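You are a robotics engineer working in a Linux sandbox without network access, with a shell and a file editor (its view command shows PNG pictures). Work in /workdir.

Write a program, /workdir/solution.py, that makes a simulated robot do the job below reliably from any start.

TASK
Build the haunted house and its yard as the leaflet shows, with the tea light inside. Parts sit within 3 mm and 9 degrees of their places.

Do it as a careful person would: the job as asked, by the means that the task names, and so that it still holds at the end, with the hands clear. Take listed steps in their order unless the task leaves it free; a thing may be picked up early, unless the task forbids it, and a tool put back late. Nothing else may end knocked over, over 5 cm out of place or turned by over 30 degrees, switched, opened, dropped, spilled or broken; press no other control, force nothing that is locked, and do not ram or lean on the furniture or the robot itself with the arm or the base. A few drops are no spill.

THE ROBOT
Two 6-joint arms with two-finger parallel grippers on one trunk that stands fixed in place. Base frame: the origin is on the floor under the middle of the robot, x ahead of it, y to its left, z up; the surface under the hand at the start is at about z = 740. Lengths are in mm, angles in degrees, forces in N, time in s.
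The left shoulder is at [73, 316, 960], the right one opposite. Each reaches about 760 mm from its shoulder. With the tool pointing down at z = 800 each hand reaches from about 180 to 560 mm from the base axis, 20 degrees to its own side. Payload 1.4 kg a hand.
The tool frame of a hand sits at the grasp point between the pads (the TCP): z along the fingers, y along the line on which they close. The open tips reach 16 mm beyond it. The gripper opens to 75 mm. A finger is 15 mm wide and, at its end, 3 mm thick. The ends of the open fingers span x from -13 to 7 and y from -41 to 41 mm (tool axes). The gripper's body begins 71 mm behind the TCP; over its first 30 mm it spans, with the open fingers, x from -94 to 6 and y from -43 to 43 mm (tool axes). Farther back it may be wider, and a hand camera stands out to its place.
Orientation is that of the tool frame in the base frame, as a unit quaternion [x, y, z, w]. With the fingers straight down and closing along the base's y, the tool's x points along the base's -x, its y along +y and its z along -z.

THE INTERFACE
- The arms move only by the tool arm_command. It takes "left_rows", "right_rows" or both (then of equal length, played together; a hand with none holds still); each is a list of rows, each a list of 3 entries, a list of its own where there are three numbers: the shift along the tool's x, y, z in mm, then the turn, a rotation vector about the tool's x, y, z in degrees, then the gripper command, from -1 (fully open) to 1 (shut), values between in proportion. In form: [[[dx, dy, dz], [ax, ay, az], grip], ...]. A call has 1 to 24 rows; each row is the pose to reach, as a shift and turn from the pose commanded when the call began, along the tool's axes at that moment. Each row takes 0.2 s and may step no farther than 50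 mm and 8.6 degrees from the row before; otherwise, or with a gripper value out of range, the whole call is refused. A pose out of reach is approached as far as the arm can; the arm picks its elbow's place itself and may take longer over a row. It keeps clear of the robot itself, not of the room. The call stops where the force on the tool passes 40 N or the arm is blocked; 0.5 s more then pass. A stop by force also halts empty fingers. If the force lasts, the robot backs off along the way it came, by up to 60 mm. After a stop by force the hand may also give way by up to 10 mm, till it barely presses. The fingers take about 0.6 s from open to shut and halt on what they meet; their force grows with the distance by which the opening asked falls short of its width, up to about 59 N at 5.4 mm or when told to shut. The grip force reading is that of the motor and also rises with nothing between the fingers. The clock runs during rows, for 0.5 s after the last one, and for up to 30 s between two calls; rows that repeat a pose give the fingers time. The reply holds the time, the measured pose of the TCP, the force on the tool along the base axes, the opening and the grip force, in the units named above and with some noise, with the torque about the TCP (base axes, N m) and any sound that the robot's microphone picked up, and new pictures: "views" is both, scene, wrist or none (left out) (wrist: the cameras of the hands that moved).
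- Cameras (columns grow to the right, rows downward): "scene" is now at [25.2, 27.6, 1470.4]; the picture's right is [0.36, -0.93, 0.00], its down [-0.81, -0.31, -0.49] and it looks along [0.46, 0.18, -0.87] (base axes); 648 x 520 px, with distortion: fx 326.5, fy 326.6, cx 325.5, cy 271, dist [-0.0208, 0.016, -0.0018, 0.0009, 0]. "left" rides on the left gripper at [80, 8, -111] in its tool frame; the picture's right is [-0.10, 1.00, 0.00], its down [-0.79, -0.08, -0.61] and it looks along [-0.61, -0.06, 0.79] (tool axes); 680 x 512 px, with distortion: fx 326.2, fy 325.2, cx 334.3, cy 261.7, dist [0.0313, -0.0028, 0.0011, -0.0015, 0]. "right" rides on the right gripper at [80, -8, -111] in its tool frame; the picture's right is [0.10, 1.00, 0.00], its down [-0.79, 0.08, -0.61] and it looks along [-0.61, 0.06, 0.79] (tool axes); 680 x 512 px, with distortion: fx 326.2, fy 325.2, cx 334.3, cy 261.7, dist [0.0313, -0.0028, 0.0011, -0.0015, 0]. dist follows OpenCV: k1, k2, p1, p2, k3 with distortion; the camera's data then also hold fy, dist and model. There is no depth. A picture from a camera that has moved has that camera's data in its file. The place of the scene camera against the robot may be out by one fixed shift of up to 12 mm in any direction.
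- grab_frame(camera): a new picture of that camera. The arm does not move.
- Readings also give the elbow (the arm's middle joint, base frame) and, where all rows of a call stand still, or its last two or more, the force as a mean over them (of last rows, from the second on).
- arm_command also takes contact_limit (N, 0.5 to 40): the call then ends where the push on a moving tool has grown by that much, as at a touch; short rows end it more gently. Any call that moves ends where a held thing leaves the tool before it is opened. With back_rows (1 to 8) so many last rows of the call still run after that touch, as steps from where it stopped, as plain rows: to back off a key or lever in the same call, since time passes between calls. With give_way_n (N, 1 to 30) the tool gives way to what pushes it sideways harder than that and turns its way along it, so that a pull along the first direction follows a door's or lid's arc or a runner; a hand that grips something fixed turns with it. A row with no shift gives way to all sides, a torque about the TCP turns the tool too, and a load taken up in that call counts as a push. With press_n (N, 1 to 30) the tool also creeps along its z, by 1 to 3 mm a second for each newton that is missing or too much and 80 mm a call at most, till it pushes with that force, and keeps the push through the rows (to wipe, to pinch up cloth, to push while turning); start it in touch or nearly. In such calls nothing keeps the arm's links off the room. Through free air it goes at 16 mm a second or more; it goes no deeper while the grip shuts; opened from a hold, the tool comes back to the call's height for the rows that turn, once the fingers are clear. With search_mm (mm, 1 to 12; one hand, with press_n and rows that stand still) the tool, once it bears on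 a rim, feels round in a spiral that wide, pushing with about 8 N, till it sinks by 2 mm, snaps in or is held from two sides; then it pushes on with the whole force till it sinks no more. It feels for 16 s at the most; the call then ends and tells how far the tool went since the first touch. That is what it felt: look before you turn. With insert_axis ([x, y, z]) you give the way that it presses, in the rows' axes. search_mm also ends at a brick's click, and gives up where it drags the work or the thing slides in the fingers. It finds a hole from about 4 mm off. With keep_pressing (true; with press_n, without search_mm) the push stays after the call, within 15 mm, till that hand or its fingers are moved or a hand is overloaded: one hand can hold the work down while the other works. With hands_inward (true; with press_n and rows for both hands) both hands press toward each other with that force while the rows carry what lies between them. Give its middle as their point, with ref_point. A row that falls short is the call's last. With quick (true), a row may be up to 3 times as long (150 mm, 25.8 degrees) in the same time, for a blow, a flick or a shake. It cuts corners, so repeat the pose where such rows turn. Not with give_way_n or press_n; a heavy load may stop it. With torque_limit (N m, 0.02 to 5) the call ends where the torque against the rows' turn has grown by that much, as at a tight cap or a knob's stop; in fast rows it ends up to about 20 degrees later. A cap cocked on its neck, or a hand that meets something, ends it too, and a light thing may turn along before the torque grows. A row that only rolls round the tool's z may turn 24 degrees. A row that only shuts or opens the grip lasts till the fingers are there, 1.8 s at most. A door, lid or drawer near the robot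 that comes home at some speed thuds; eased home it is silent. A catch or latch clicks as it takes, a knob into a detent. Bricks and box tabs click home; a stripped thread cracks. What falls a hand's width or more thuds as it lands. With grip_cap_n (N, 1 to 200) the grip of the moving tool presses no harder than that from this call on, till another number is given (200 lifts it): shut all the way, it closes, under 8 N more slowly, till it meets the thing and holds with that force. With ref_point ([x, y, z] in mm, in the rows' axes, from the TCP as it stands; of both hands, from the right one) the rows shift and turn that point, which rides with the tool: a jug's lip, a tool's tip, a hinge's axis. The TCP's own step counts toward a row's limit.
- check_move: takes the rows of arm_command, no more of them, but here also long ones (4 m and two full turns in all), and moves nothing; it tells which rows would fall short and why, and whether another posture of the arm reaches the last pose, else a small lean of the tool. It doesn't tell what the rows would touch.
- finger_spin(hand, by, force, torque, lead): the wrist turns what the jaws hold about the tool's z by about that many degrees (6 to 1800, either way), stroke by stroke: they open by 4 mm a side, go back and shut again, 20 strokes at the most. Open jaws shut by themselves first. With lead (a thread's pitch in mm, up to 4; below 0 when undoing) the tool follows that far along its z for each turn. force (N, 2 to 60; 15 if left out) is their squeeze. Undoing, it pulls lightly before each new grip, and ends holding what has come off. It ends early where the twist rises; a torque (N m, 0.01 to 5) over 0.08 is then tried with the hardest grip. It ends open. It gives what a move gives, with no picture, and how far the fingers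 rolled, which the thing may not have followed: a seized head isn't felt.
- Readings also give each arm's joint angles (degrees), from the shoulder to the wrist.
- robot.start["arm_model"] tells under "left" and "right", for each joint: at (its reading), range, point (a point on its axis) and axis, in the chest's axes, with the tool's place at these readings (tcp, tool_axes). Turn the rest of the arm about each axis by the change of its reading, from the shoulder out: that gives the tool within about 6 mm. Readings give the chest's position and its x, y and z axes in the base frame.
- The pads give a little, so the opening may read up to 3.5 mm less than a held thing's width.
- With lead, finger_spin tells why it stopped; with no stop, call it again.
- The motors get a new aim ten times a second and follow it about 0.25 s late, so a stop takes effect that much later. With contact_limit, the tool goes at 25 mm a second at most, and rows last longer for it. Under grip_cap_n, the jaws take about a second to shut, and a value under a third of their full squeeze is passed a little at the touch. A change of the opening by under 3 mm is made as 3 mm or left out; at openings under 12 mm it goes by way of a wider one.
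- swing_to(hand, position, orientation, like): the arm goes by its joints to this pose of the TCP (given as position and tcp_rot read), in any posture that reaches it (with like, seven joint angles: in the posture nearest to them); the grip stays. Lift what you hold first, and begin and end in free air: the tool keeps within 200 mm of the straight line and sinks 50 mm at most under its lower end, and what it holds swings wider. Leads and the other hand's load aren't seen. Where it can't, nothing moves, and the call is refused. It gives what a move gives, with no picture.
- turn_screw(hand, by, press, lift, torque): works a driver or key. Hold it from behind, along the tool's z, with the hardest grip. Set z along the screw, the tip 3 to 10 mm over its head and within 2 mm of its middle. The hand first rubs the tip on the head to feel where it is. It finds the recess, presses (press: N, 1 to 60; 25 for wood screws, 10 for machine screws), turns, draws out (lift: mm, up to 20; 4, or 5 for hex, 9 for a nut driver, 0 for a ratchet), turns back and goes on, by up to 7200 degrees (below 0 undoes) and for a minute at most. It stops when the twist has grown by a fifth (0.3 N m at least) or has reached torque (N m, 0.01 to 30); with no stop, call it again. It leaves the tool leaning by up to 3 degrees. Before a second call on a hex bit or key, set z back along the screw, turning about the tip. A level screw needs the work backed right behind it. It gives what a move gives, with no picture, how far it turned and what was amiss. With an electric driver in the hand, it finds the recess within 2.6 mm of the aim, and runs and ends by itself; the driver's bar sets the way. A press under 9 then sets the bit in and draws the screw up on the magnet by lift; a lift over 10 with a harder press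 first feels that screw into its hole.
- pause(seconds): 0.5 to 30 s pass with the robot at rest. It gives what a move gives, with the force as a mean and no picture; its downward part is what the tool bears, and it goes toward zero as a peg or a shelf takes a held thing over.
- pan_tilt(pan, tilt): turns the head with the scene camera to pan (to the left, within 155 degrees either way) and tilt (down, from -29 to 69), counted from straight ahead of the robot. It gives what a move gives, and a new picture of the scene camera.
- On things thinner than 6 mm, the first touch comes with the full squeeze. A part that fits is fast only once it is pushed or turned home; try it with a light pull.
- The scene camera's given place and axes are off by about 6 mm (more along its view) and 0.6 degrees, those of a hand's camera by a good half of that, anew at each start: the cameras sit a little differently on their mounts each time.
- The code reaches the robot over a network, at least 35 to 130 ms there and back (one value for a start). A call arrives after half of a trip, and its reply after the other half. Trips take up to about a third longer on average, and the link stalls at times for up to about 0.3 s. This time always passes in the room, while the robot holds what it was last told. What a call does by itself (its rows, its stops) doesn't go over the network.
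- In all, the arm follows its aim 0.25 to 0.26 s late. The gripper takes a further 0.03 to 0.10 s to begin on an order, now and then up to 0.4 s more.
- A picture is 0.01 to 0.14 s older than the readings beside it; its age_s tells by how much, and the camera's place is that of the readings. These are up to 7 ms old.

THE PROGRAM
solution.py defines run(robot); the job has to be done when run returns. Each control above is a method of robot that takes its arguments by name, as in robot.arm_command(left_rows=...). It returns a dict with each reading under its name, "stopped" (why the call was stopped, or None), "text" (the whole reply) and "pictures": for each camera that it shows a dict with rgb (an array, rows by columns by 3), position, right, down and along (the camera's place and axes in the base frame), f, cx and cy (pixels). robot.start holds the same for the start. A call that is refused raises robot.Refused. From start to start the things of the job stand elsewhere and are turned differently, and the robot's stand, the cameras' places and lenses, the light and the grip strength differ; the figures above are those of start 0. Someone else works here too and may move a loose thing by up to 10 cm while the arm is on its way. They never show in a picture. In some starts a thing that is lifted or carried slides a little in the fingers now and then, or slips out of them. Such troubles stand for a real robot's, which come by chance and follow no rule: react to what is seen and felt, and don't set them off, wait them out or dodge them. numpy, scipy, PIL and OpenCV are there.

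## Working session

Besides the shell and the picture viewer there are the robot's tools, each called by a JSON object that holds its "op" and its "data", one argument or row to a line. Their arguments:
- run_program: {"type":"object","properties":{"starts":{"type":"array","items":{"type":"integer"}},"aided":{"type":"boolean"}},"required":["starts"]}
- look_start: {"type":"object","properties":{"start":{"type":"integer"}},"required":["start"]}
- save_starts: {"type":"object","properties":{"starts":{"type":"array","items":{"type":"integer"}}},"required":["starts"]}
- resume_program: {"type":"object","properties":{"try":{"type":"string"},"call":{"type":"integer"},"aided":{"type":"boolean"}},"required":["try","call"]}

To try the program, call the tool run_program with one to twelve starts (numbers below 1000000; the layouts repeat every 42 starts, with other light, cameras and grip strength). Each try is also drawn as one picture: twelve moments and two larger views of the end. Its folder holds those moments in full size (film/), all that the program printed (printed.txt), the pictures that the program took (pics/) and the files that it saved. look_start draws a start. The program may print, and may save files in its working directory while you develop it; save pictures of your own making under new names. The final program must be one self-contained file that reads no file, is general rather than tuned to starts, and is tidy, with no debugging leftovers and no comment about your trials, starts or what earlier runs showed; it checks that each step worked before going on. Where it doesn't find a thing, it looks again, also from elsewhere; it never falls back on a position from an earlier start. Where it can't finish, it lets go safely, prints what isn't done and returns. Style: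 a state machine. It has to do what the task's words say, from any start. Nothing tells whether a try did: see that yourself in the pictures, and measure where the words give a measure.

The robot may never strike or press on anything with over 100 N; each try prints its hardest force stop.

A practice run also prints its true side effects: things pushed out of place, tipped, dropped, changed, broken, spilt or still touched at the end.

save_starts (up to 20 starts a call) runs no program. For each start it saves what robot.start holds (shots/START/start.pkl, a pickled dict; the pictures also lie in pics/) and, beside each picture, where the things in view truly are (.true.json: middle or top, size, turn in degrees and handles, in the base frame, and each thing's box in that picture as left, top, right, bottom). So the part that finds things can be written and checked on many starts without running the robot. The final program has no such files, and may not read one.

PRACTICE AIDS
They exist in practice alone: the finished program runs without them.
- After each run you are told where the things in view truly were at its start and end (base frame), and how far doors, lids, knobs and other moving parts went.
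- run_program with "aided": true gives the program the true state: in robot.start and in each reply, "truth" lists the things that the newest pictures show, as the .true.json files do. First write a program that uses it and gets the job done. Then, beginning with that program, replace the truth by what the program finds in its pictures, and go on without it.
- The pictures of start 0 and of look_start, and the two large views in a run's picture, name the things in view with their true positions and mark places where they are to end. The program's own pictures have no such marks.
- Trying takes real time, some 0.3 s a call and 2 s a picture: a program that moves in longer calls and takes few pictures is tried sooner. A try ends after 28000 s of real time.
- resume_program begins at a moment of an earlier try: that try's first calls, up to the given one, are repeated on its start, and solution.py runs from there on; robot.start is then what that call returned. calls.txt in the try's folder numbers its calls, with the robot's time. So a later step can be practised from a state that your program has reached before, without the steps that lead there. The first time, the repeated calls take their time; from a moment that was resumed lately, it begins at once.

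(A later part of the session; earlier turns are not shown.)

```bash
cd /workdir/dev; cat src/45_eyes.py src/50_moving.py
```

```text
class Eyes:
    def __init__(self, robot, belief, rng):
        self.robot, self.belief, self.rng = robot, belief, rng
        self.lenses = {camera: Lens(data) for camera, data in robot.start["pictures"].items()}

    def take(self, camera):
        return Picture(camera, self.robot.grab_frame(camera=camera)["pictures"][camera])

    def match(self, picture, edges, relation, least_share, floor=None):
        """Fit edges to a picture; None if they are not in view."""
        T, H, prior = self.belief.predict(relation)
        if len(edges) < 12 or edges.in_picture(picture, T)[2].sum() < 8:
            return None
        fit = fine_fit(picture, edges, T, prior, coarse_fit(picture, edges, T, prior, self.rng))
        fit.found, fit.lesson = fit.share > least_share and fit.surprise < 60, (relation, H, prior)
        if floor is not None:
            gained = inv(fit.covariance) - inv(prior)
            fit.covariance = inv(inv(prior) + gained @ inv(np.eye(6) + np.diag(np.square(floor)) @ gained))
        return fit

    def accept(self, fit):
        if fit:
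            self.belief.learn(*fit.lesson, fit.pose, fit.covariance)
        return fit

    def fingers(self, picture):
        hand = picture.camera
        return self.accept(self.match(picture, finger_edges(self.belief.arms[hand].opening),
                                      lambda x: inv(self.belief.mount(hand, x)), 0.5))

    def thing(self, picture, name, without=None, least_share=0.5):
        """Fit a thing, with the pieces that stand in it, where it is believed to be."""
        belief, room = self.belief, Room(self.belief)
        view = belief.camera(picture)
        names = [name] + [child for child in belief.children(name) if child != without]
        edges = Edges.join([room.edges_seen(part, view, picture.camera, picture).moved(
            inv(room.poses[name]) @ room.poses[part]) for part in names])
        return self.match(picture, edges, lambda x: inv(belief.camera(picture, x)) @ belief.pose(name, x),
                          least_share, [0.4] * 3 + [0.15] * 3 if len(names) > 1 else None)

    def find(self, picture, name, moves=None, frame=np.eye(4), without=None):
        """Learn where a thing is. If it fits poorly, it is also sought as far round as it may have moved."""
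        fit = self.thing(picture, name, without)
        if fit is not None and moves is not None and (fit.share < 0.75 or fit.surprise > 25):
            before = self.belief.P.copy()
            self.belief.loosen(name, moves, frame)
            wider = self.thing(picture, name, without)
            if wider and wider.share > fit.share + (0.1 if fit.surprise < 25 else -0.03):
                return self.accept(wider)
            self.belief.P = before
        return self.accept(fit)

    def likely_poses(self, picture, name, area, level, yaws, count, apart):
        """The upright poses within an area that fit a picture best, judged coarsely."""
        belief = self.belief
        view, middle = belief.camera(picture), np.mean(area, 0)
        parts = [(name, np.eye(4))] + [(child, belief.local(child)) for child in belief.children(name)]
        blur = 8 if kind_of(name) in ("base", "rack") else 4
        step = 0.65 * blur * norm(view[:3, 3] - (*middle, level)) / picture.focal[0]
        spots = np.array([shift(x, y, level) for x in np.arange(area[0][0], area[1][0], step)
                          for y in np.arange(area[0][1], area[1][1], step)])
        poses, scores = [], []
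        for yaw in yaws:
            eye = inv(flat(*middle, level, yaw)) @ view
            edges = Edges.join([facing_edges(SHAPES[kind_of(part)], (inv(local) @ eye)[:3, 3]).moved(local)
                                for part, local in parts])
            poses.append(spots @ turn(2, yaw))
            scores.append(edge_scores(picture, edges, inv(view) @ poses[-1], blur, 20 * blur))
        poses, scores, best = np.concatenate(poses), np.concatenate(scores), []
        for _ in range(count):
            best.append(poses[scores.argmax()])
            scores[norm(poses[:, :2, 3] - best[-1][:2, 3]) < apart] = -9
        return best

    def choose(self, picture, name, poses, spread, least_share=0.5):
        """Put a thing at the one of several poses where it fits the picture best; gives that fit."""
        belief, rated = self.belief, []
        before = belief.things[name].parent, belief.local(name), spread
        for pose in poses:
            belief.put(name, None, pose, spread)
            fit = self.thing(picture, name, least_share=least_share)
            if fit:
                rated.append((fit.share * min(fit.amount, 30), fit, pose))
        if not rated:
            belief.put(name, *before)
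            return None
        _, fit, pose = max(rated, key=lambda entry: entry[0])
        belief.put(name, None, pose, spread)
        return self.accept(fit)

    def viewpoints(self, hand, target, distances, count=5000, elevations=(12, 90)):
        """Reachable tool poses from which the hand's camera has a point in its clear field."""
        rng, mount = self.rng, camera_mount(hand)
        rise = np.degrees(np.arcsin(rng.uniform(*np.sin(np.radians(elevations)), count)))
        views = (shift(*target) @ turn(2, rng.uniform(0, 360, count)) @ turn(0, 90 + rise)
                 @ twist(np.outer(-rng.uniform(*distances, count), np.eye(6)[2]))
                 @ turn(2, rng.uniform(0, 360, count)) @ turn(0, -rng.uniform(8, 20, count)))
        tools = views @ inv(mount)
        postures = self.belief.postures(hand, tools)
        good = slack(postures) > 7
        return tools[good], views[good], postures[good]

    def best_views(self, hand, target, names, distances, elevations=(12, 90), facing=None, alone=False):
        """Free tool poses that show the named things, the most telling first."""
        room = Room(self.belief)
        tools, views, postures = self.viewpoints(hand, target, distances, elevations=elevations)
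        effort = norm((postures - room.postures[hand]) * (1, 1, 1, 0.5, 0.5, 0.3)) / 100
        aslant = 0 if facing is None else 1 - abs(unit(views[:, :3, 3] - target) @ facing)
        order = np.argsort(0.5 * effort + 2 * aslant + self.rng.uniform(0, 1, len(tools)))
        free = []
        for batch in np.array_split(order[:600], 12):
            if len(free) < 24 and len(batch):
                free += list(batch[room.clearance(hand, tools[batch], alone=alone, rough=True) > 20])
        rated = []
        for i in free[:24]:
            room.suppose(hand, tools[i])
            gain = sum(self.gain(room, name, views[i], hand) for name in names)
            rated.append((gain - effort[i], i))
        return [tools[i] for _, i in sorted(rated, reverse=True)]

    def gain(self, room, name, view, camera):
        """How much a picture would tell about where a thing is."""
        lens, T = self.lenses[camera], inv(view) @ room.poses[name]
        edges = room.edges_seen(name, view, camera, lens)
        if len(edges) < 12:
            return -5.0
        _, normals, weights = edges.in_picture(lens, T)
        J = np.einsum("ni,nia->na", normals, pixel_jacobian(lens, edges, T))
        J *= np.maximum(self.belief.spread(name), [0.3] * 3 + [0.1] * 3)
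        return np.linalg.slogdet(np.eye(6) + (J.T * weights) @ J / (0.35 + weights.sum() / 300))[1] / 2
# --------------------------------------------------------------------------
# Moving the arms
# --------------------------------------------------------------------------

STICTION = np.array([0.09, 0.42, 0.22, 0.2, 0.1, 0.3])  # how far each joint trails its command while it moves
STIFFNESS = np.array([80, 80, 80, 12, 10, 10]) * 1000 * math.pi / 180  # N mm per degree


class Trouble(Exception):
    """A step did not go as it should."""


class NoRoute(Trouble):
    """An arm cannot get there; nothing has moved."""


def between(A, B, step=49.0, turn_step=8.4):
    """Poses on the straight way from A to B, without A."""
    d = untwist(inv(A) @ B)
    count = max(1, math.ceil(norm(d[:3]) / step), math.ceil(norm(d[3:]) / turn_step))
    return ramp(A, B, count)


def ramp(A, B, count):
    return list(A @ twist(np.arange(1, count + 1)[:, None] / count * untwist(inv(A) @ B)))


class Arms:
    def __init__(self, robot, belief, rng):
        self.robot, self.belief, self.rng = robot, belief, rng
        belief.read(robot.start)
        self.aims = {hand: arm.reading for hand, arm in belief.arms.items()}
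        self.grips = {hand: -1.0 for hand in SIDE}

    def play(self, hand, aims, **options):
        """Lead a hand through poses given as the arm reads them."""
        aims = [pose for A, B in zip([self.aims[hand], *aims], aims) for pose in between(A, B)]
        for first in range(0, len(aims), 24):
            some = aims[first:first + 24]
            steps = untwist(inv(self.aims[hand]) @ np.array(some))
            rows = [[step[:3].tolist(), step[3:].tolist(), self.grips[hand]] for step in steps]
            reply = self.robot.arm_command(**{hand + "_rows": rows}, **options)
            self.belief.read(reply)
            stop = reply["stopped"] or next((reply[key] for key in reply if "reach" in key), None)
            self.aims[hand] = self.belief.arms[hand].reading if stop else some[-1]
            if stop:
                raise Trouble(f"the {hand} arm stopped: {stop}")

    def set_opening(self, hand, opening):
        """The jaws go to this opening with the hand's next move."""
        self.grips[hand] = 1 - 2 * opening / FULL_OPENING

    def jaws(self, hand, opening, **options):
        self.set_opening(hand, opening)
        self.play(hand, [self.aims[hand]] * 2, **options)

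    def posture_for(self, hand, goal):
        posture = self.belief.posture(hand, goal)
        if slack(posture) < -1:
            raise NoRoute(f"a pose is out of the {hand} arm's reach")
        return posture

    def travel(self, hand, posture, step=45.0):
        """Go to a posture round all obstacles."""
        room = Room(self.belief)
        room.openings[hand] = max(room.openings[hand], (1 - self.grips[hand]) * FULL_OPENING / 2)
        route = room.route(hand, posture, self.rng)
        if route is None:
            raise NoRoute(f"no free way for the {hand} arm")
        aims, last = [], np.nan_to_num(backward(hand, self.aims[hand]))
        for q in route:
            fine = forward(hand, last + np.linspace(0, 1, 41)[:, None] * (q - last))
            distances, angles = gap(fine[:-1], fine[1:])
            along = np.r_[0, np.cumsum(np.maximum(distances / step, angles / 7.5))]
            parts = np.interp(np.linspace(0, along[-1], math.ceil(along[-1]) + 2)[1:], along, np.linspace(0, 1, 41))
            aims += list(forward(hand, last + parts[:, None] * (q - last)))
            aims.append(aims[-1])
            last = q
        self.play(hand, aims)

    def park(self, hand, posture=PARKED):
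        if abs(self.belief.arms[hand].joints - posture).max() > 3:
            self.travel(hand, posture)

    def go(self, hand, goal, then=()):
        """Travel to a true tool pose. The other arm makes way for it, and for the poses that follow."""
        posture, other = self.posture_for(hand, goal), OTHER[hand]
        for aside in (self.belief.arms[other].joints, HOME, PARKED):
            room = Room(self.belief).suppose(other, self.belief.tools(other, aside))
            if aside is PARKED or room.from_other_arm(hand, np.array([goal, *then])).min() > 22:
                try:
                    self.park(other, aside)
                    return self.travel(hand, posture)
                except NoRoute:
                    if aside is PARKED:
                        raise

    def lead(self, hand, goal):
        """The command that brings the tool to a true pose in spite of the joints' friction."""
        wanted = self.posture_for(hand, goal)
        missing = wanted - backward(hand, self.belief.arms[hand].reading)
        return forward(hand, wanted + STICTION * np.clip(missing / 0.08, -1, 1))

    def slide(self, hand, *goals, step=15.0):
        """Go straight to each of some true tool poses."""
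        aims = [self.aims[hand]]
        for goal in goals:
            aims += between(aims[-1], self.lead(hand, goal), step, 3.0)
        self.play(hand, aims[1:])

    def settle(self, hand, goal, tolerance, frame=np.eye(4), tries=4):
        """Correct the tool's pose until a frame that rides on it is where it should be."""
        for _ in range(tries):
            if (abs(untwist(inv(goal @ frame) @ self.belief.pose(hand) @ frame)[:3]) < tolerance).all():
                return
            self.slide(hand, goal)

    def bearing(self, hand, goal, force, point):
        """The command under which the tool, held at a true pose, exerts a force at a point."""
        wanted = self.posture_for(hand, goal)
        moved = apply(forward(hand, wanted + np.vstack([np.zeros(6), 0.01 * np.eye(6)])), apply(inv(goal), [point]))[:, 0]
        torques = (moved[1:] - moved[0]) @ force / math.radians(0.01)
        return forward(hand, wanted + torques / STIFFNESS)

    def relax(self, hand):
        """Stop pushing, and stay where the arm is."""
        self.play(hand, ramp(self.aims[hand], self.belief.arms[hand].reading, 2))
```

```bash
cd /workdir/dev; cat src/60_planning.py
```

```text
# --------------------------------------------------------------------------
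# Planning: which hand takes a piece, how, and whether it is set down on the way
# --------------------------------------------------------------------------

BACK_OFF, HOVER = 32.0, 13.0  # from a grasp along the fingers; over a joint
TAKING_GAP, LEAVING_GAP = 17.0, 9.5  # how much wider than the piece the jaws open
STOP_COST, SLIDE_COST, NO_WAY = 5.0, 6.0, 60.0
OUTLIERS = block((-94, 6), (-46, 46), (-66,)) + block((95,), (-22, 22), (-105,)) + block((-80, -8), (-36, 36), (-170,))
LAY_BYS = [Spot(board, flat(x, y, 0, yaw), "flat", 0) for board, x, y, yaw in (
    ("base", 55, -62, 90), ("base", 0, -62, 90), ("base", -55, -62, 90), ("base", 72, -50, 0), ("base", 72, 45, 0),
    ("right rack", -70, -70, 0), ("right rack", 0, -70, 0), ("right rack", 70, -70, 0))]


def strain(margin, least, ample):
    """Cost of a small margin: nothing if it is ample, infinite below the least."""
    return np.where(margin < least, np.inf, 4 * np.clip((ample - margin) / (ample - least), 0, 1)**2)


def jaw_gap(grasp, taking):
    return min(grasp.width + (TAKING_GAP if taking else LEAVING_GAP), FULL_OPENING)


class Station:
    """One hand with one piece at one pose: what each grasp costs there.

    Each grasp may be used in a few manners: when taking, with the plate leaning by its play in the slot;
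    when leaving, hooked in from either side.
    """

    def __init__(self, room, name, hand, spot, pose, taking):
        self.room, self.name, self.hand, self.spot, self.pose, self.taking = room, name, hand, spot, pose, taking
        self.grasps, self.board = GRASPS[kind_of(name)], room.poses.get(spot.board, np.eye(4))
        if taking:
            self.manners = (0.0, 2.5, -2.5) if spot.joint == "slot" else (0.0,)
        else:
            self.manners = (0,) if spot.joint in ("lap", "flat") else (1, -1)
        self.tightness = np.full((len(self.grasps), len(self.manners)), np.nan)

    @cached_property
    def tools(self):
        """Tool poses in the room, by grasp, manner and moment."""
        grips, mouth, tools = np.array([grasp.pose for grasp in self.grasps]), shift(z=self.spot.stroke), []
        for manner in self.manners:
            seat = self.board @ self.pose @ turn(0, manner * self.taking)
            moments = [seat @ grips, seat @ grips @ shift(z=-BACK_OFF), seat @ mouth @ shift(z=HOVER) @ grips]
            if manner and not self.taking:
                edge, draw, lean, dip = hooking(self.name, self.spot.joint, manner)
                moments += [seat @ mouth @ leaning(edge, lean, dip, offset) @ grips
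                            for offset in ((0, 0, -2), (0, -3 * draw, HOVER))]
            tools.append(np.stack(moments, 1))
        return np.stack(tools, 1)

    def reach_after(self, move):
        """Cost of the reach, by grasp and manner, if the board were moved so."""
        tools = move @ self.tools
        least = slack(self.room.belief.postures(self.hand, tools)).min(2)
        from_trunk = box_distance(apply(tools, OUTLIERS), ROBOT_BOXES[0]).min((2, 3))
        return (strain(least, 1.0 if self.taking else 2.0, 9.0) + strain(from_trunk, 4, 20)
                + np.abs(self.manners) * self.taking * 0.6)

    @cached_property
    def reach(self):
        return self.reach_after(np.eye(4))

    def costs(self, move=None):
        """Cost of each grasp in its best manner; too low for those not yet measured."""
        reach = self.reach if move is None else self.reach_after(move)
        return (reach + np.where(np.isnan(self.tightness), 0, self.tightness)).min(1)

    def measure(self, index):
        """Work out how much room a grasp leaves round the hand and the arm."""
        if np.isnan(self.tightness[index, 0]):
            tools = self.tools[index]
            least = self.room.emptied().clearance(self.hand, tools.reshape(-1, 4, 4), jaw_gap(self.grasps[index], self.taking),
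                                                  [self.name], alone=True).reshape(len(tools), -1).min(1)
            self.tightness[index] = strain(least, 0.4, 1.5) if self.spot.joint == "recess" else strain(least, 2.0, 9.0)

    def manner(self, index):
        self.measure(index)
        return self.manners[(self.reach[index] + self.tightness[index]).argmin()]


@dataclass
class Hop:
    """A piece is taken at one station and left at another."""
    cost: float
    index: int  # of the grasp
    start: Station
    end: Station


def best_hop(pairs, bar=NO_WAY, tried=()):
    """The cheapest hop between pairs of stations, each pair with an extra cost; rather not a grasp already tried."""
    def totals(start, end, extra):
        habit = [grasp.cost + 2.0 * tried.count((start.hand, i)) for i, grasp in enumerate(start.grasps)]
        return start.costs() + end.costs() + extra + habit

    pairs = [pair for pair in pairs if pair[0].hand == pair[1].hand and np.isfinite(pair[0].costs()).any()]
    table = np.array([totals(*pair) for pair in pairs] or [[np.inf]])
    while table.min() < bar:
        row, index = np.unravel_index(table.argmin(), table.shape)
        start, end, extra = pairs[row]
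        end.measure(index)
        if np.isfinite(end.costs()[index]):
            start.measure(index)
        cost = totals(start, end, extra)[index]
        if cost <= table[row, index]:
            return Hop(cost, index, start, end)
        table[row, index] = cost
    return None


class Ways:
    """The ways to take a piece to its place: directly, or by setting it down once where it can be held anew."""

    def __init__(self, room, spots, name):
        self.room, self.spots, self.name, source = room, spots, name, spots[name]
        source = replace(source, place=inv(room.poses.get(source.board, np.eye(4))) @ room.poses[name])
        self.source = self.stations(source, source.place, True)
        self.goal = [station for pose in poses_at(LEAFLET[name], name) for station in self.stations(LEAFLET[name], pose, False)]

    def stations(self, spot, pose, taking):
        return [Station(self.room, self.name, hand, spot, pose, taking) for hand in SIDE]

    def to_goal(self, starts):
        """A plate keeps the face that it showed in its rack to the front, if that comes cheap."""
        return [(start, end, 0.5 * (end.pose[:3, 0] @ end.spot.place[:3, 0] < 0)) for start in starts for end in self.goal]

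    def stops(self):
        """Free spots where the piece can be set down for a while, those that both hands reach well first."""
        room, name = self.room, self.name
        taken = [spot for other, spot in self.spots.items() if other != name]
        spots = LAY_BYS if name in LOOSE else [
            spot for owner, spot in [*LEAFLET.items(), *STOCK.items()]
            if spot.joint == "slot" and spot is not LEAFLET[name] and spot not in taken and half_foot(owner) >= half_foot(name)]
        for spot in sorted(spots, key=lambda spot: norm((room.poses[spot.board] @ spot.place)[:2, 3] - (330, 0))):
            for pose in poses_at(spot, name):
                skin = apply(room.poses[spot.board] @ pose, SKINS[kind_of(name)]) + (0, 0, 4)
                if room.distances(skin, [name, spot.board]).min() > 3:
                    yield spot, pose

    def by_stop(self, tried=(), bar=NO_WAY, onward=True):
        best = None
        for spot, pose in self.stops():
            first = best_hop(itertools.product(self.source, self.stations(spot, pose, False), [STOP_COST]), bar, tried)
            rest = first and onward and best_hop(self.to_goal(self.stations(spot, pose, True)), bar - first.cost)
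            if rest or first and not onward:
                best = replace(first, cost=first.cost + (rest.cost if rest else 0))
                bar = best.cost - 1
                if bar < STOP_COST + 2.5:
                    break
        return best

    def best(self, tried=()):
        """The first hop of the best way, with the cost of the whole way; None if there is none."""
        direct = best_hop(self.to_goal(self.source), tried=tried)
        if direct and direct.cost < STOP_COST + 3 or not (self.served(self.source) and self.served(self.goal)):
            return direct
        return self.by_stop(tried, direct.cost - 1 if direct else NO_WAY) or direct

    @staticmethod
    def served(stations):
        """Whether any grasp will do at one end of the way."""
        return best_hop((station, station, 0) for station in stations) is not None

    def estimate(self, moves):
        """A quick and hopeful guess of the cost, if some boards were moved."""
        def by_hand(stations):
            costs = [station.costs(moves.get(station.spot.board)) for station in stations]
            return np.reshape(costs, (-1, len(SIDE), len(costs[0]))).min(0)

        habit = np.array([grasp.cost for grasp in self.source[0].grasps])
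        source, goal = by_hand(self.source) + habit, by_hand(self.goal)
        return min((source + goal).min(), STOP_COST + 2 + min(source.min(), NO_WAY) + min((goal + habit).min(), NO_WAY))


def footprint(name, pose):
    box = SHAPES[kind_of(name)][0].box
    return apply(pose, block(box[:, 0], box[:, 1], (0,)))[[0, 2, 3, 1], :2]


def apart(a, b):
    """The widest gap between two convex outlines along one of their sides' normals; negative if they overlap."""
    normals = unit(np.vstack([np.roll(outline, 1, 0) - outline for outline in (a, b)])) @ [[0, 1], [-1, 0]]
    a, b = a @ normals.T, b @ normals.T
    return np.maximum(a.min(0) - b.max(0), b.min(0) - a.max(0)).max()


@dataclass
class Slide:
    """A board is drawn over the table to a new pose."""
    cost: float
    board: str
    goal: np.ndarray
    handle: Hop = None


class Planner:
    def __init__(self, belief, spots):
        self.belief, self.spots, self.slid = belief, spots, Counter()

    def next_hop(self, name, tried, aside=False):
        ways = Ways(Room(self.belief), self.spots, name)
        hop = ways.by_stop(tried, onward=False) if aside else ways.best(tried)
        if hop is None:
            raise Trouble(f"no way to move the {name}")
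        return hop

    def end_for(self, hop):
        """Where a held piece goes: as planned if that is still in reach, else to its place or to a stop."""
        ways, hand = Ways(Room(self.belief), self.spots, hop.end.name), hop.end.hand
        stops = (station for spot, pose in ways.stops() for station in ways.stations(spot, pose, False))
        for end in itertools.chain(ways.stations(hop.end.spot, hop.end.pose, False), ways.goal, stops):
            if end.hand == hand:
                end.measure(hop.index)
                if np.isfinite(end.costs()[hop.index]):
                    return end
        return hop.end

    def in_the_way(self, name):
        """A loose thing that lies where this piece is to go, or None."""
        room = Room(self.belief)
        skin = apply(room.poses["base"] @ LEAFLET[name].place, SKINS[kind_of(name)])
        for other in (other for other in LOOSE if other != name and self.spots[other] is not LEAFLET[other]):
            if room.distances(skin + (0, 0, 15), [thing for thing in room.poses if thing != other]).min() < 8:
                return other
        return None

    def all_ways(self, room, todo):
        """The ways for the pieces still to do, each in the room as it will be at its turn."""
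        spots, ways = self.spots, []
        for name in todo:
            ways.append(Ways(room, spots, name))
            room, spots = room.with_poses({name: room.poses["base"] @ LEAFLET[name].place}), spots | {name: LEAFLET[name]}
        return ways

    def passing(self, board, goal):
        """A board's outlines on its way to a pose."""
        return [footprint(board, pose) for pose in ramp(self.belief.pose(board), goal, 3)]

    def swept(self, slide):
        """The loose things that a sliding board would meet."""
        lying = [name for name in LOOSE if self.spots[name].board != slide.board and slide.board != "right rack"]
        return [name for name in lying if min(apart(outline, footprint(name, self.belief.pose(name)))
                                              for outline in self.passing(slide.board, slide.goal)) < 6]

    def slides(self, board, shifts, turns, front):
        """The slides on which a board neither meets another nor leaves the table."""
        here, slides = self.belief.pose(board), []
        others = [footprint(name, self.belief.pose(name)) for name in BOARDS if name != board]
        least = [min(4.0, apart(footprint(board, here), other)) - 0.1 for other in others]
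        for (x, y), yaw in itertools.product(shifts, turns):
            slide = Slide(SLIDE_COST * (1 + 3 * self.slid[board]), board, flat(here[0, 3] + x, here[1, 3] + y, TOP, heading(here) + yaw))
            if slide.goal[0, 3] > front + 50 and all(apart(outline, other) > room for outline in self.passing(board, slide.goal)
                                                     for other, room in zip(others, least)):
                overhang = max(0.0, front + 110 - slide.goal[0, 3])
                slide.cost += STOP_COST * len(self.swept(slide)) + math.hypot(x, y) / 60 + abs(yaw) / 20 + overhang / 15
                slides.append(slide)
        return slides

    def handle(self, slide):
        """The best way to hold a board all along a slide: by itself or by a plate that stands in it."""
        room, pairs = Room(self.belief), []
        moved = room.moved(slide.board, slide.goal)
        names = [slide.board] if slide.board == "base" else self.belief.children(slide.board)
        for name, hand in itertools.product(names, SIDE):
            spot = Spot(slide.board, inv(room.poses[slide.board]) @ room.poses[name], "flat", 0)
            pairs.append((*(Station(r, name, hand, spot, spot.place, True) for r in (room, moved)), norm(spot.place[:2, 3]) / 60))
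        return best_hop(pairs)

    def best_slide(self, slides, ways, costs, todo):
        """The slide that makes the rest of the job cheapest; None if the board is best left."""
        room, best, bar = Room(self.belief), None, sum(costs)
        hard = [ways[i] for i in np.argsort(costs)[::-1][:7]]
        guesses = [slide.cost + sum(way.estimate({slide.board: slide.goal @ inv(room.poses[slide.board])}) for way in hard)
                   for slide in slides]
        judged = []
        for slide in (slides[i] for i in np.argsort(guesses)):
            if len(judged) == (3 if bar < NO_WAY else 8):
                break
            if any(gap(slide.goal, goal)[0] + 1.5 * gap(slide.goal, goal)[1] < 38 for goal in judged):
                continue
            slide.handle = self.handle(slide)
            if slide.handle:
                judged.append(slide.goal)
                total, after = slide.cost, self.all_ways(room.moved(slide.board, slide.goal), todo)
                for i in np.argsort(costs)[::-1]:
                    total += self.cost(after[i]) if total < bar else 0
                if total < bar:
                    best, bar = slide, total
        return best

    def cost(self, ways):
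        hop = ways.best()
        return hop.cost if hop else NO_WAY * (3 - ways.served(ways.source) - ways.served(ways.goal))

    def arrangement(self, todo, front):
        """The next slide that is worth while, or None."""
        ways = self.all_ways(Room(self.belief), todo)
        costs = [self.cost(way) for way in ways]
        for rack in (rack for rack in RACKS if not self.slid[rack]):
            if any(self.spots[way.name].board == rack and not way.served(way.source) for way in ways):
                shifts = [(x, y) for x in (-20, -38) for y in (-15, 0, 15)]
                slide = self.best_slide(self.slides(rack, shifts, (-6, 0, 6), front), ways, costs, todo)
                if slide:
                    return slide
        if self.slid["base"] > 2 or max(costs) < 12 + 10 * self.slid["base"]:
            return None
        shifts = itertools.product(range(60, -220, -30), range(-60, 61, 20))
        return self.best_slide(self.slides("base", shifts, range(-20, 21, 10), front), ways, costs, todo)
```

```bash
cd /workdir/dev; cat src/65_finding.py src/80_job.py
```

```text
# --------------------------------------------------------------------------
# Finding the things
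# --------------------------------------------------------------------------

TABLE = np.array([(200, -560), (700, 600)])
NOWHERE = shift(z=-500)
IN_SLOT = [0.5, 0.2, 0.2, 0.5, 0.2, 0.2]
LOOSE_IN_PLACE = np.array([1.5, 1.5, 2.5, 3, 2.5, 2])
BOARD_MOVES, LOOSE_MOVES = [8, 8, 0, 0, 0, 4], [6, 6, 2, 3, 3, 7]


@dataclass
class Search:
    """How a thing is sought in a picture from afar."""
    side: tuple  # the range of y where it is sought first
    yaws: range
    candidates: int
    spread: list
    alike: tuple = (np.eye(4),)  # poses in which it looks much the same


RACK_YAWS, ROOF_ALIKE = range(-114, -65, 6), (np.eye(4), flat(9, 0, 0, 180))
SEARCHES = {
    "base": Search((-200, 300), range(0, 360, 8), 2, [8, 8, 0.1, 0.05, 0.05, 4], tuple(turn(2, [0, 90, 180, 270]))),
    "left rack": Search((100, 560), RACK_YAWS, 3, [8, 8, 0.1, 0.05, 0.05, 4]),
    "right rack": Search((-480, 0), RACK_YAWS, 3, [8, 8, 0.1, 0.05, 0.05, 4]),
    "left roof board": Search((-480, 100), range(0, 180, 12), 4, [5, 5, 3, 4, 4, 7], ROOF_ALIKE),
    "right roof board": Search((-480, 100), range(0, 180, 12), 4, [5, 5, 3, 4, 4, 7], ROOF_ALIKE),
    "tea light": Search((-520, 100), range(1), 6, [4, 4, 5, 6, 6, 0]),
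}


class Missing(Trouble):
    """A thing is not where it was."""

    def __init__(self, name):
        super().__init__(f"the {name} is not where it was")
        self.name = name


def tilt_of(pose):
    return math.degrees(math.acos(min(1.0, pose[2, 2])))


class Finder:
    def __init__(self, robot, belief, arms, eyes):
        self.robot, self.belief, self.arms, self.eyes = robot, belief, arms, eyes
        for name in SEARCHES:
            belief.put(name, None, NOWHERE, [0] * 6)
        for name, spot in STOCK.items():
            belief.put(name, spot.board, spot.place, IN_SLOT)
        belief.keep_out = [(np.eye(4), np.array([(200, -900, 0), (1200, 900, 885.0)]))]
        self.behind, self.front = None, None

    def search(self, picture, name, widely):
        """Seek a thing in one picture: near where it last was, or else on its side of the table."""
        search, last = SEARCHES[name], self.belief.pose(name)
        area, yaws = np.c_[TABLE[:, 0], search.side], search.yaws
        if widely:
            area, yaws = TABLE, range(0, 360, yaws.step) if len(yaws) > 1 else yaws
        elif last[2, 3] > 0:
            area = last[:2, 3] + [[-130], [130]]
            yaws = heading(last) + np.arange(-42, 43, 6) if name in RACKS else yaws
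        poses = self.eyes.likely_poses(picture, name, area, TOP - 4 * (name == "tea light"), yaws, search.candidates, 40)
        others = np.array([self.belief.pose(other)[:3, 3] for other in LOOSE if other != name])
        poses = [pose @ alike for pose in poses for alike in search.alike
                 if name in BOARDS or norm(others - pose[:3, 3]).min() > 45]
        return self.eyes.choose(picture, name, poses, search.spread)

    def overviews(self):
        """Pictures of the whole table: from the head with the arms out of its way, then from elsewhere."""
        for hand in SIDE:
            self.arms.park(hand)
        yield self.eyes.take("scene")
        for pan in (0, -25, 25):
            yield Picture("scene", self.robot.pan_tilt(pan=pan, tilt=58)["pictures"]["scene"])
        for hand in SIDE:
            self.arms.park(hand, np.array([15, 0, 75, 90, 90, 0.0]))
            yield self.eyes.take(hand)
            self.arms.park(hand)

    def survey(self, names):
        """Find things from afar; gives those that were not found."""
        for attempt, picture in enumerate(self.overviews()):
            for name in (name for name in BOARDS if name not in names):
                self.eyes.find(picture, name, BOARD_MOVES)
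            names = [name for name in names if not self.search(picture, name, attempt > 0)]
            if not names:
                break
        if not set(names) & set(BOARDS):
            self.fence_in()
        return names

    def fence_in(self):
        """Keep the arms high wherever other things may stand: behind the boards and beside the kit."""
        corners = {name: footprint(name, self.belief.pose(name)) for name in SEARCHES if self.belief.pose(name)[2, 3] > 0}
        if self.behind is None:
            x, y = np.mean([self.belief.pose(rack)[:2, 3] for rack in RACKS], 0)
            self.front = min(corners[rack][:, 0].min() for rack in RACKS)
            self.behind = [(self.belief.pose("left rack"), np.array([(-200, 160, -50), (170, 500, 115.0)])),
                           (np.eye(4), np.array([(x + 215, -1200, 0), (1200, 1200, 1050)]))]
        across = np.concatenate(list(corners.values()))[:, 1]
        self.belief.keep_out = self.behind + [(np.eye(4), np.array([(200, low, 0), (1200, high, 860.0)])) for low, high in (
            (across.max() + 120, 1200), (-1200, across.min() - 120))]

    def view(self, hand, views):
        """Take a picture from the first of some tool poses that the hand can get to."""
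        for tool in views[:5]:
            try:
                self.arms.go(hand, tool)
                return self.eyes.take(hand)
            except NoRoute:
                continue
        return None

    def boards_in(self, picture, without=None):
        return {name: self.eyes.find(picture, name, BOARD_MOVES, without=without) for name in BOARDS}

    def calibrate(self, hand, wanted=4):
        """Learn an arm's errors from pictures of its fingers and of the base in unlike postures."""
        used, good = [self.belief.arms[hand].joints], 0
        for _ in range(wanted + 3):
            tools, _, postures = self.eyes.viewpoints(hand, self.belief.pose("base")[:3, 3], (250, 340), elevations=(42, 90))
            unlike = np.min([norm((postures - q) * (0.5, 1, 1, 1, 1, 0.5)) for q in used], 0)
            tools = tools[np.argsort(abs(unlike - 60) + norm(postures - used[-1]) / 8)[:100]]
            picture = self.view(hand, tools[Room(self.belief).clearance(hand, tools, alone=True, rough=True) > 27])
            if picture is None:
                continue
            used.append(self.belief.arms[hand].joints)
            if good < 2:
                self.eyes.fingers(picture)
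            good += bool(self.boards_in(picture)["base"])
            if good == wanted:
                return
        raise Missing("base")

    def close_views(self, name, count, distances=(170, 250), elevations=(45, 90)):
        """Pictures of a thing from nearby, by the nearer hand first."""
        middle = apply(self.belief.pose(name), SKINS[kind_of(name)]).mean(0)
        for hand in sorted(SIDE, key=lambda hand: -SIDE[hand] * middle[1]):
            for _ in range(count):
                picture = self.view(hand, self.eyes.best_views(hand, middle, [name], distances, elevations, alone=True))
                if picture is not None:
                    yield picture

    def examine(self, name):
        """A close look at a loose thing, which may lie either way round, and aslant on a board's edge."""
        search, last = SEARCHES[name], self.belief.pose(name)
        level = [flat(*last[:2, 3], TOP - 3, heading(last)) @ alike for alike in search.alike]
        aslant = [pose @ shift(z=10) @ turn(2, way) @ turn(0, 20) @ turn(2, -way) @ shift(z=-10)
                  for pose in level for way in range(0, 360, 60)]
        for picture in self.close_views(name, 2):
            self.boards_in(picture)
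            spread = np.multiply(search.spread, (1, 1, 1.5, 1.2, 1.2, 1))
            fit = self.eyes.choose(picture, name, level, spread, 0.75) or self.eyes.choose(picture, name, level + aslant, spread, 0.6)
            if fit:
                pose = self.belief.pose(name)
                support = min((TABLE_Z, TOP), key=lambda z: abs(z - pose[2, 3]))
                if tilt_of(pose) < 6 and abs(pose[2, 3] - support) < 5:
                    self.belief.put(name, None, flat(*pose[:2, 3], support, heading(pose)), np.multiply(spread, 0.3))
                    self.eyes.find(picture, name)
                return
        raise Missing(name)

    def offset(self, picture, name):
        """How far a piece is seen from the place it was put in: distance and angle, or None if it is not seen."""
        belief = self.belief
        if not self.eyes.find(picture, belief.things[name].parent, BOARD_MOVES, without=name):
            return None
        before = belief.x.copy(), belief.P.copy()
        belief.loosen(name, LOOSE_IN_PLACE * (1, 1, 1, 1, 1, name != "tea light"))
        fit = self.eyes.find(picture, name)
        middle = shift(*SKINS[kind_of(name)].mean(0))
        offset = gap(belief.things[name].nominal @ middle, belief.local(name) @ middle)
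        belief.x, belief.P = before
        return offset if fit else None

    def confirm(self, name, cameras):
        """Whether a piece sits where it was put, by pictures from where the hands are and, if need be, from elsewhere."""
        against = 0
        for picture in itertools.chain(map(self.eyes.take, cameras), self.close_views(name, 2, (170, 300), (20, 70))):
            offset = self.offset(picture, name)
            if offset is not None and offset[0] < 2.0 and offset[1] < 4:
                self.eyes.find(picture, name)
                return True
            against += offset is not None
            if against > 1:
                break
        return False
# --------------------------------------------------------------------------
# The job, as a state machine
# --------------------------------------------------------------------------

MOST_TROUBLES, MOST_FITTINGS = 6, 6  # for one piece


class State(Enum):
    SURVEY = auto()
    CALIBRATE = auto()
    ARRANGE = auto()
    PLAN = auto()
    PICK = auto()
    CARRY = auto()
    FIT = auto()
    CHECK = auto()
    RECOVER = auto()
    INSPECT = auto()
    FINISH = auto()
    END = auto()


class Job:
    def __init__(self, robot):
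        rng = np.random.default_rng(1)
        self.robot, self.belief = robot, Belief()
        self.arms, self.eyes = Arms(robot, self.belief, rng), Eyes(robot, self.belief, rng)
        self.finder = Finder(robot, self.belief, self.arms, self.eyes)
        self.spots = STOCK | {name: LYING for name in LOOSE}
        self.planner = Planner(self.belief, self.spots)
        self.todo, self.undone = list(LEAFLET), []
        self.missing, self.unexamined, self.uncalibrated = list(SEARCHES), set(LOOSE), list(SIDE)
        self.arranged, self.inspections = False, 0
        self.troubles, self.tried = Counter(), {name: [] for name in LEAFLET}
        self.slide = self.hop = self.hand = self.fitting = self.trouble = None

    def run(self):
        state = State.SURVEY
        while state is not State.END:
            state = self.step(state)

    def step(self, state):
        try:
            return getattr(self, state.name.lower())()
        except (Trouble, self.robot.Refused) as trouble:
            print(f"{state.name.lower()}: {trouble}")
            self.trouble = trouble
            self.troubles[self.current()] += 1
            if self.troubles[self.current()] > MOST_TROUBLES + 4:
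                return State.END if state is State.FINISH else State.FINISH
            return State.RECOVER

    def current(self):
        return self.todo[0] if self.todo else None

    def holding(self):
        return self.hand is not None and self.hand.holds()

    def give_up(self, name):
        """Leave a piece out, and with it those that rest on it."""
        if name in self.todo:
            self.todo.remove(name)
            self.undone.append(name)
        for other in (other for other, spot in LEAFLET.items() if name in spot.mates):
            self.give_up(other)

    def survey(self):
        self.unexamined |= set(self.missing) & set(LOOSE)
        self.missing = self.finder.survey(self.missing)
        if set(self.missing) & set(BOARDS):
            print("not found:", ", ".join(self.missing))
            return State.FINISH
        for name in self.missing:
            self.unexamined.discard(name)
            self.give_up(name)
        self.missing = []
        return State.CARRY if self.holding() else State.CALIBRATE

    def calibrate(self):
        while self.uncalibrated:
            self.finder.calibrate(self.uncalibrated[0])
            self.uncalibrated.pop(0)
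        for name in sorted(self.unexamined):
            self.finder.examine(name)
            self.unexamined.discard(name)
        return State.PLAN if self.arranged else State.ARRANGE

    def arrange(self):
        """Draw the base, or a rack, nearer where the arms could not do the rest well."""
        self.slide = self.slide or self.planner.arrangement(self.todo, self.finder.front)
        if self.slide is None:
            self.arranged = True
            return State.PLAN
        for name in self.planner.swept(self.slide):
            self.hop = self.planner.next_hop(name, self.tried[name], aside=True)
            return State.PICK
        slide, self.slide = self.slide, None
        start = slide.handle.start
        self.hand = Hand(self.finder, start.hand, start.name, start.grasps[slide.handle.index])
        self.hand.take_hold(0)
        self.planner.slid[slide.board] += 1
        self.hand.drag(slide.board, slide.goal)
        if not self.hand.sight():
            raise Missing(slide.board)
        self.unexamined |= {name for name in LOOSE if slide.board == "right rack"}
        return State.CALIBRATE

    def plan(self):
        if self.troubles[self.current()] >= MOST_TROUBLES:
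            self.give_up(self.current())
        if not self.todo:
            return State.INSPECT
        name = self.planner.in_the_way(self.current())
        self.hop = self.planner.next_hop(name or self.current(), self.tried[name or self.current()], aside=bool(name))
        return State.PICK

    def pick(self):
        start, index = self.hop.start, self.hop.index
        self.hand = Hand(self.finder, start.hand, start.name, start.grasps[index])
        self.tried[start.name].append((start.hand, index))
        self.hand.take_hold(start.manner(index))
        self.hand.attach()
        self.hand.draw_out(start.spot, start.spot.stroke + HOVER)
        return State.CARRY

    def carry(self):
        end = self.planner.end_for(self.hop)
        self.fitting = Fitting(self.hand, end.spot, end.pose, end.manner(self.hop.index))
        self.fitting.arrive()
        return State.FIT

    def fit(self):
        for _ in range(MOST_FITTINGS):
            self.fitting.measure()
            if self.fitting.insert():
                self.spots[self.hand.name] = self.fitting.spot
                self.fitting.release()
                return State.CHECK
            self.fitting.back_out()
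        raise Trouble(f"the {self.hand.name} does not go in")

    def check(self):
        name, fitting = self.hand.name, self.fitting
        if not self.finder.confirm(name, [camera for camera in (fitting.watcher, fitting.side) if camera]):
            self.belief.loosen(name, LOOSE_IN_PLACE)
            raise Trouble(f"the {name} does not sit in its place")
        if fitting.spot is LEAFLET[name]:
            self.todo.remove(name)
        return State.PLAN if self.arranged else State.ARRANGE

    def recover(self):
        if self.holding():
            try:
                self.hand.check_grip()
            except Dropped:
                self.belief.put(self.hand.name, None, NOWHERE, [0] * 6)
                self.give_up(self.hand.name)
        if self.hand is not None and not self.holding() and self.arms.grips[self.hand.side] == 1:
            self.hand.let_go()
            self.hand.withdraw()
        if isinstance(self.trouble, Missing):
            self.missing = [name for name in SEARCHES if name == self.trouble.name or name in self.missing]
        if self.missing:
            return State.SURVEY
        if self.holding():
            return State.CARRY if self.troubles[self.current()] < MOST_TROUBLES else State.FINISH
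        return State.CALIBRATE

    def inspect(self):
        return State.FINISH

    def finish(self):
        if self.holding():
            self.hand.let_go()
        for hand in SIDE:
            self.arms.park(hand)
        if self.undone + self.todo:
            print("Not done:", ", ".join(self.undone + self.todo))
        else:
            print("The haunted house and its yard are built.")
        return State.END


def run(robot):
    Job(robot).run()
```

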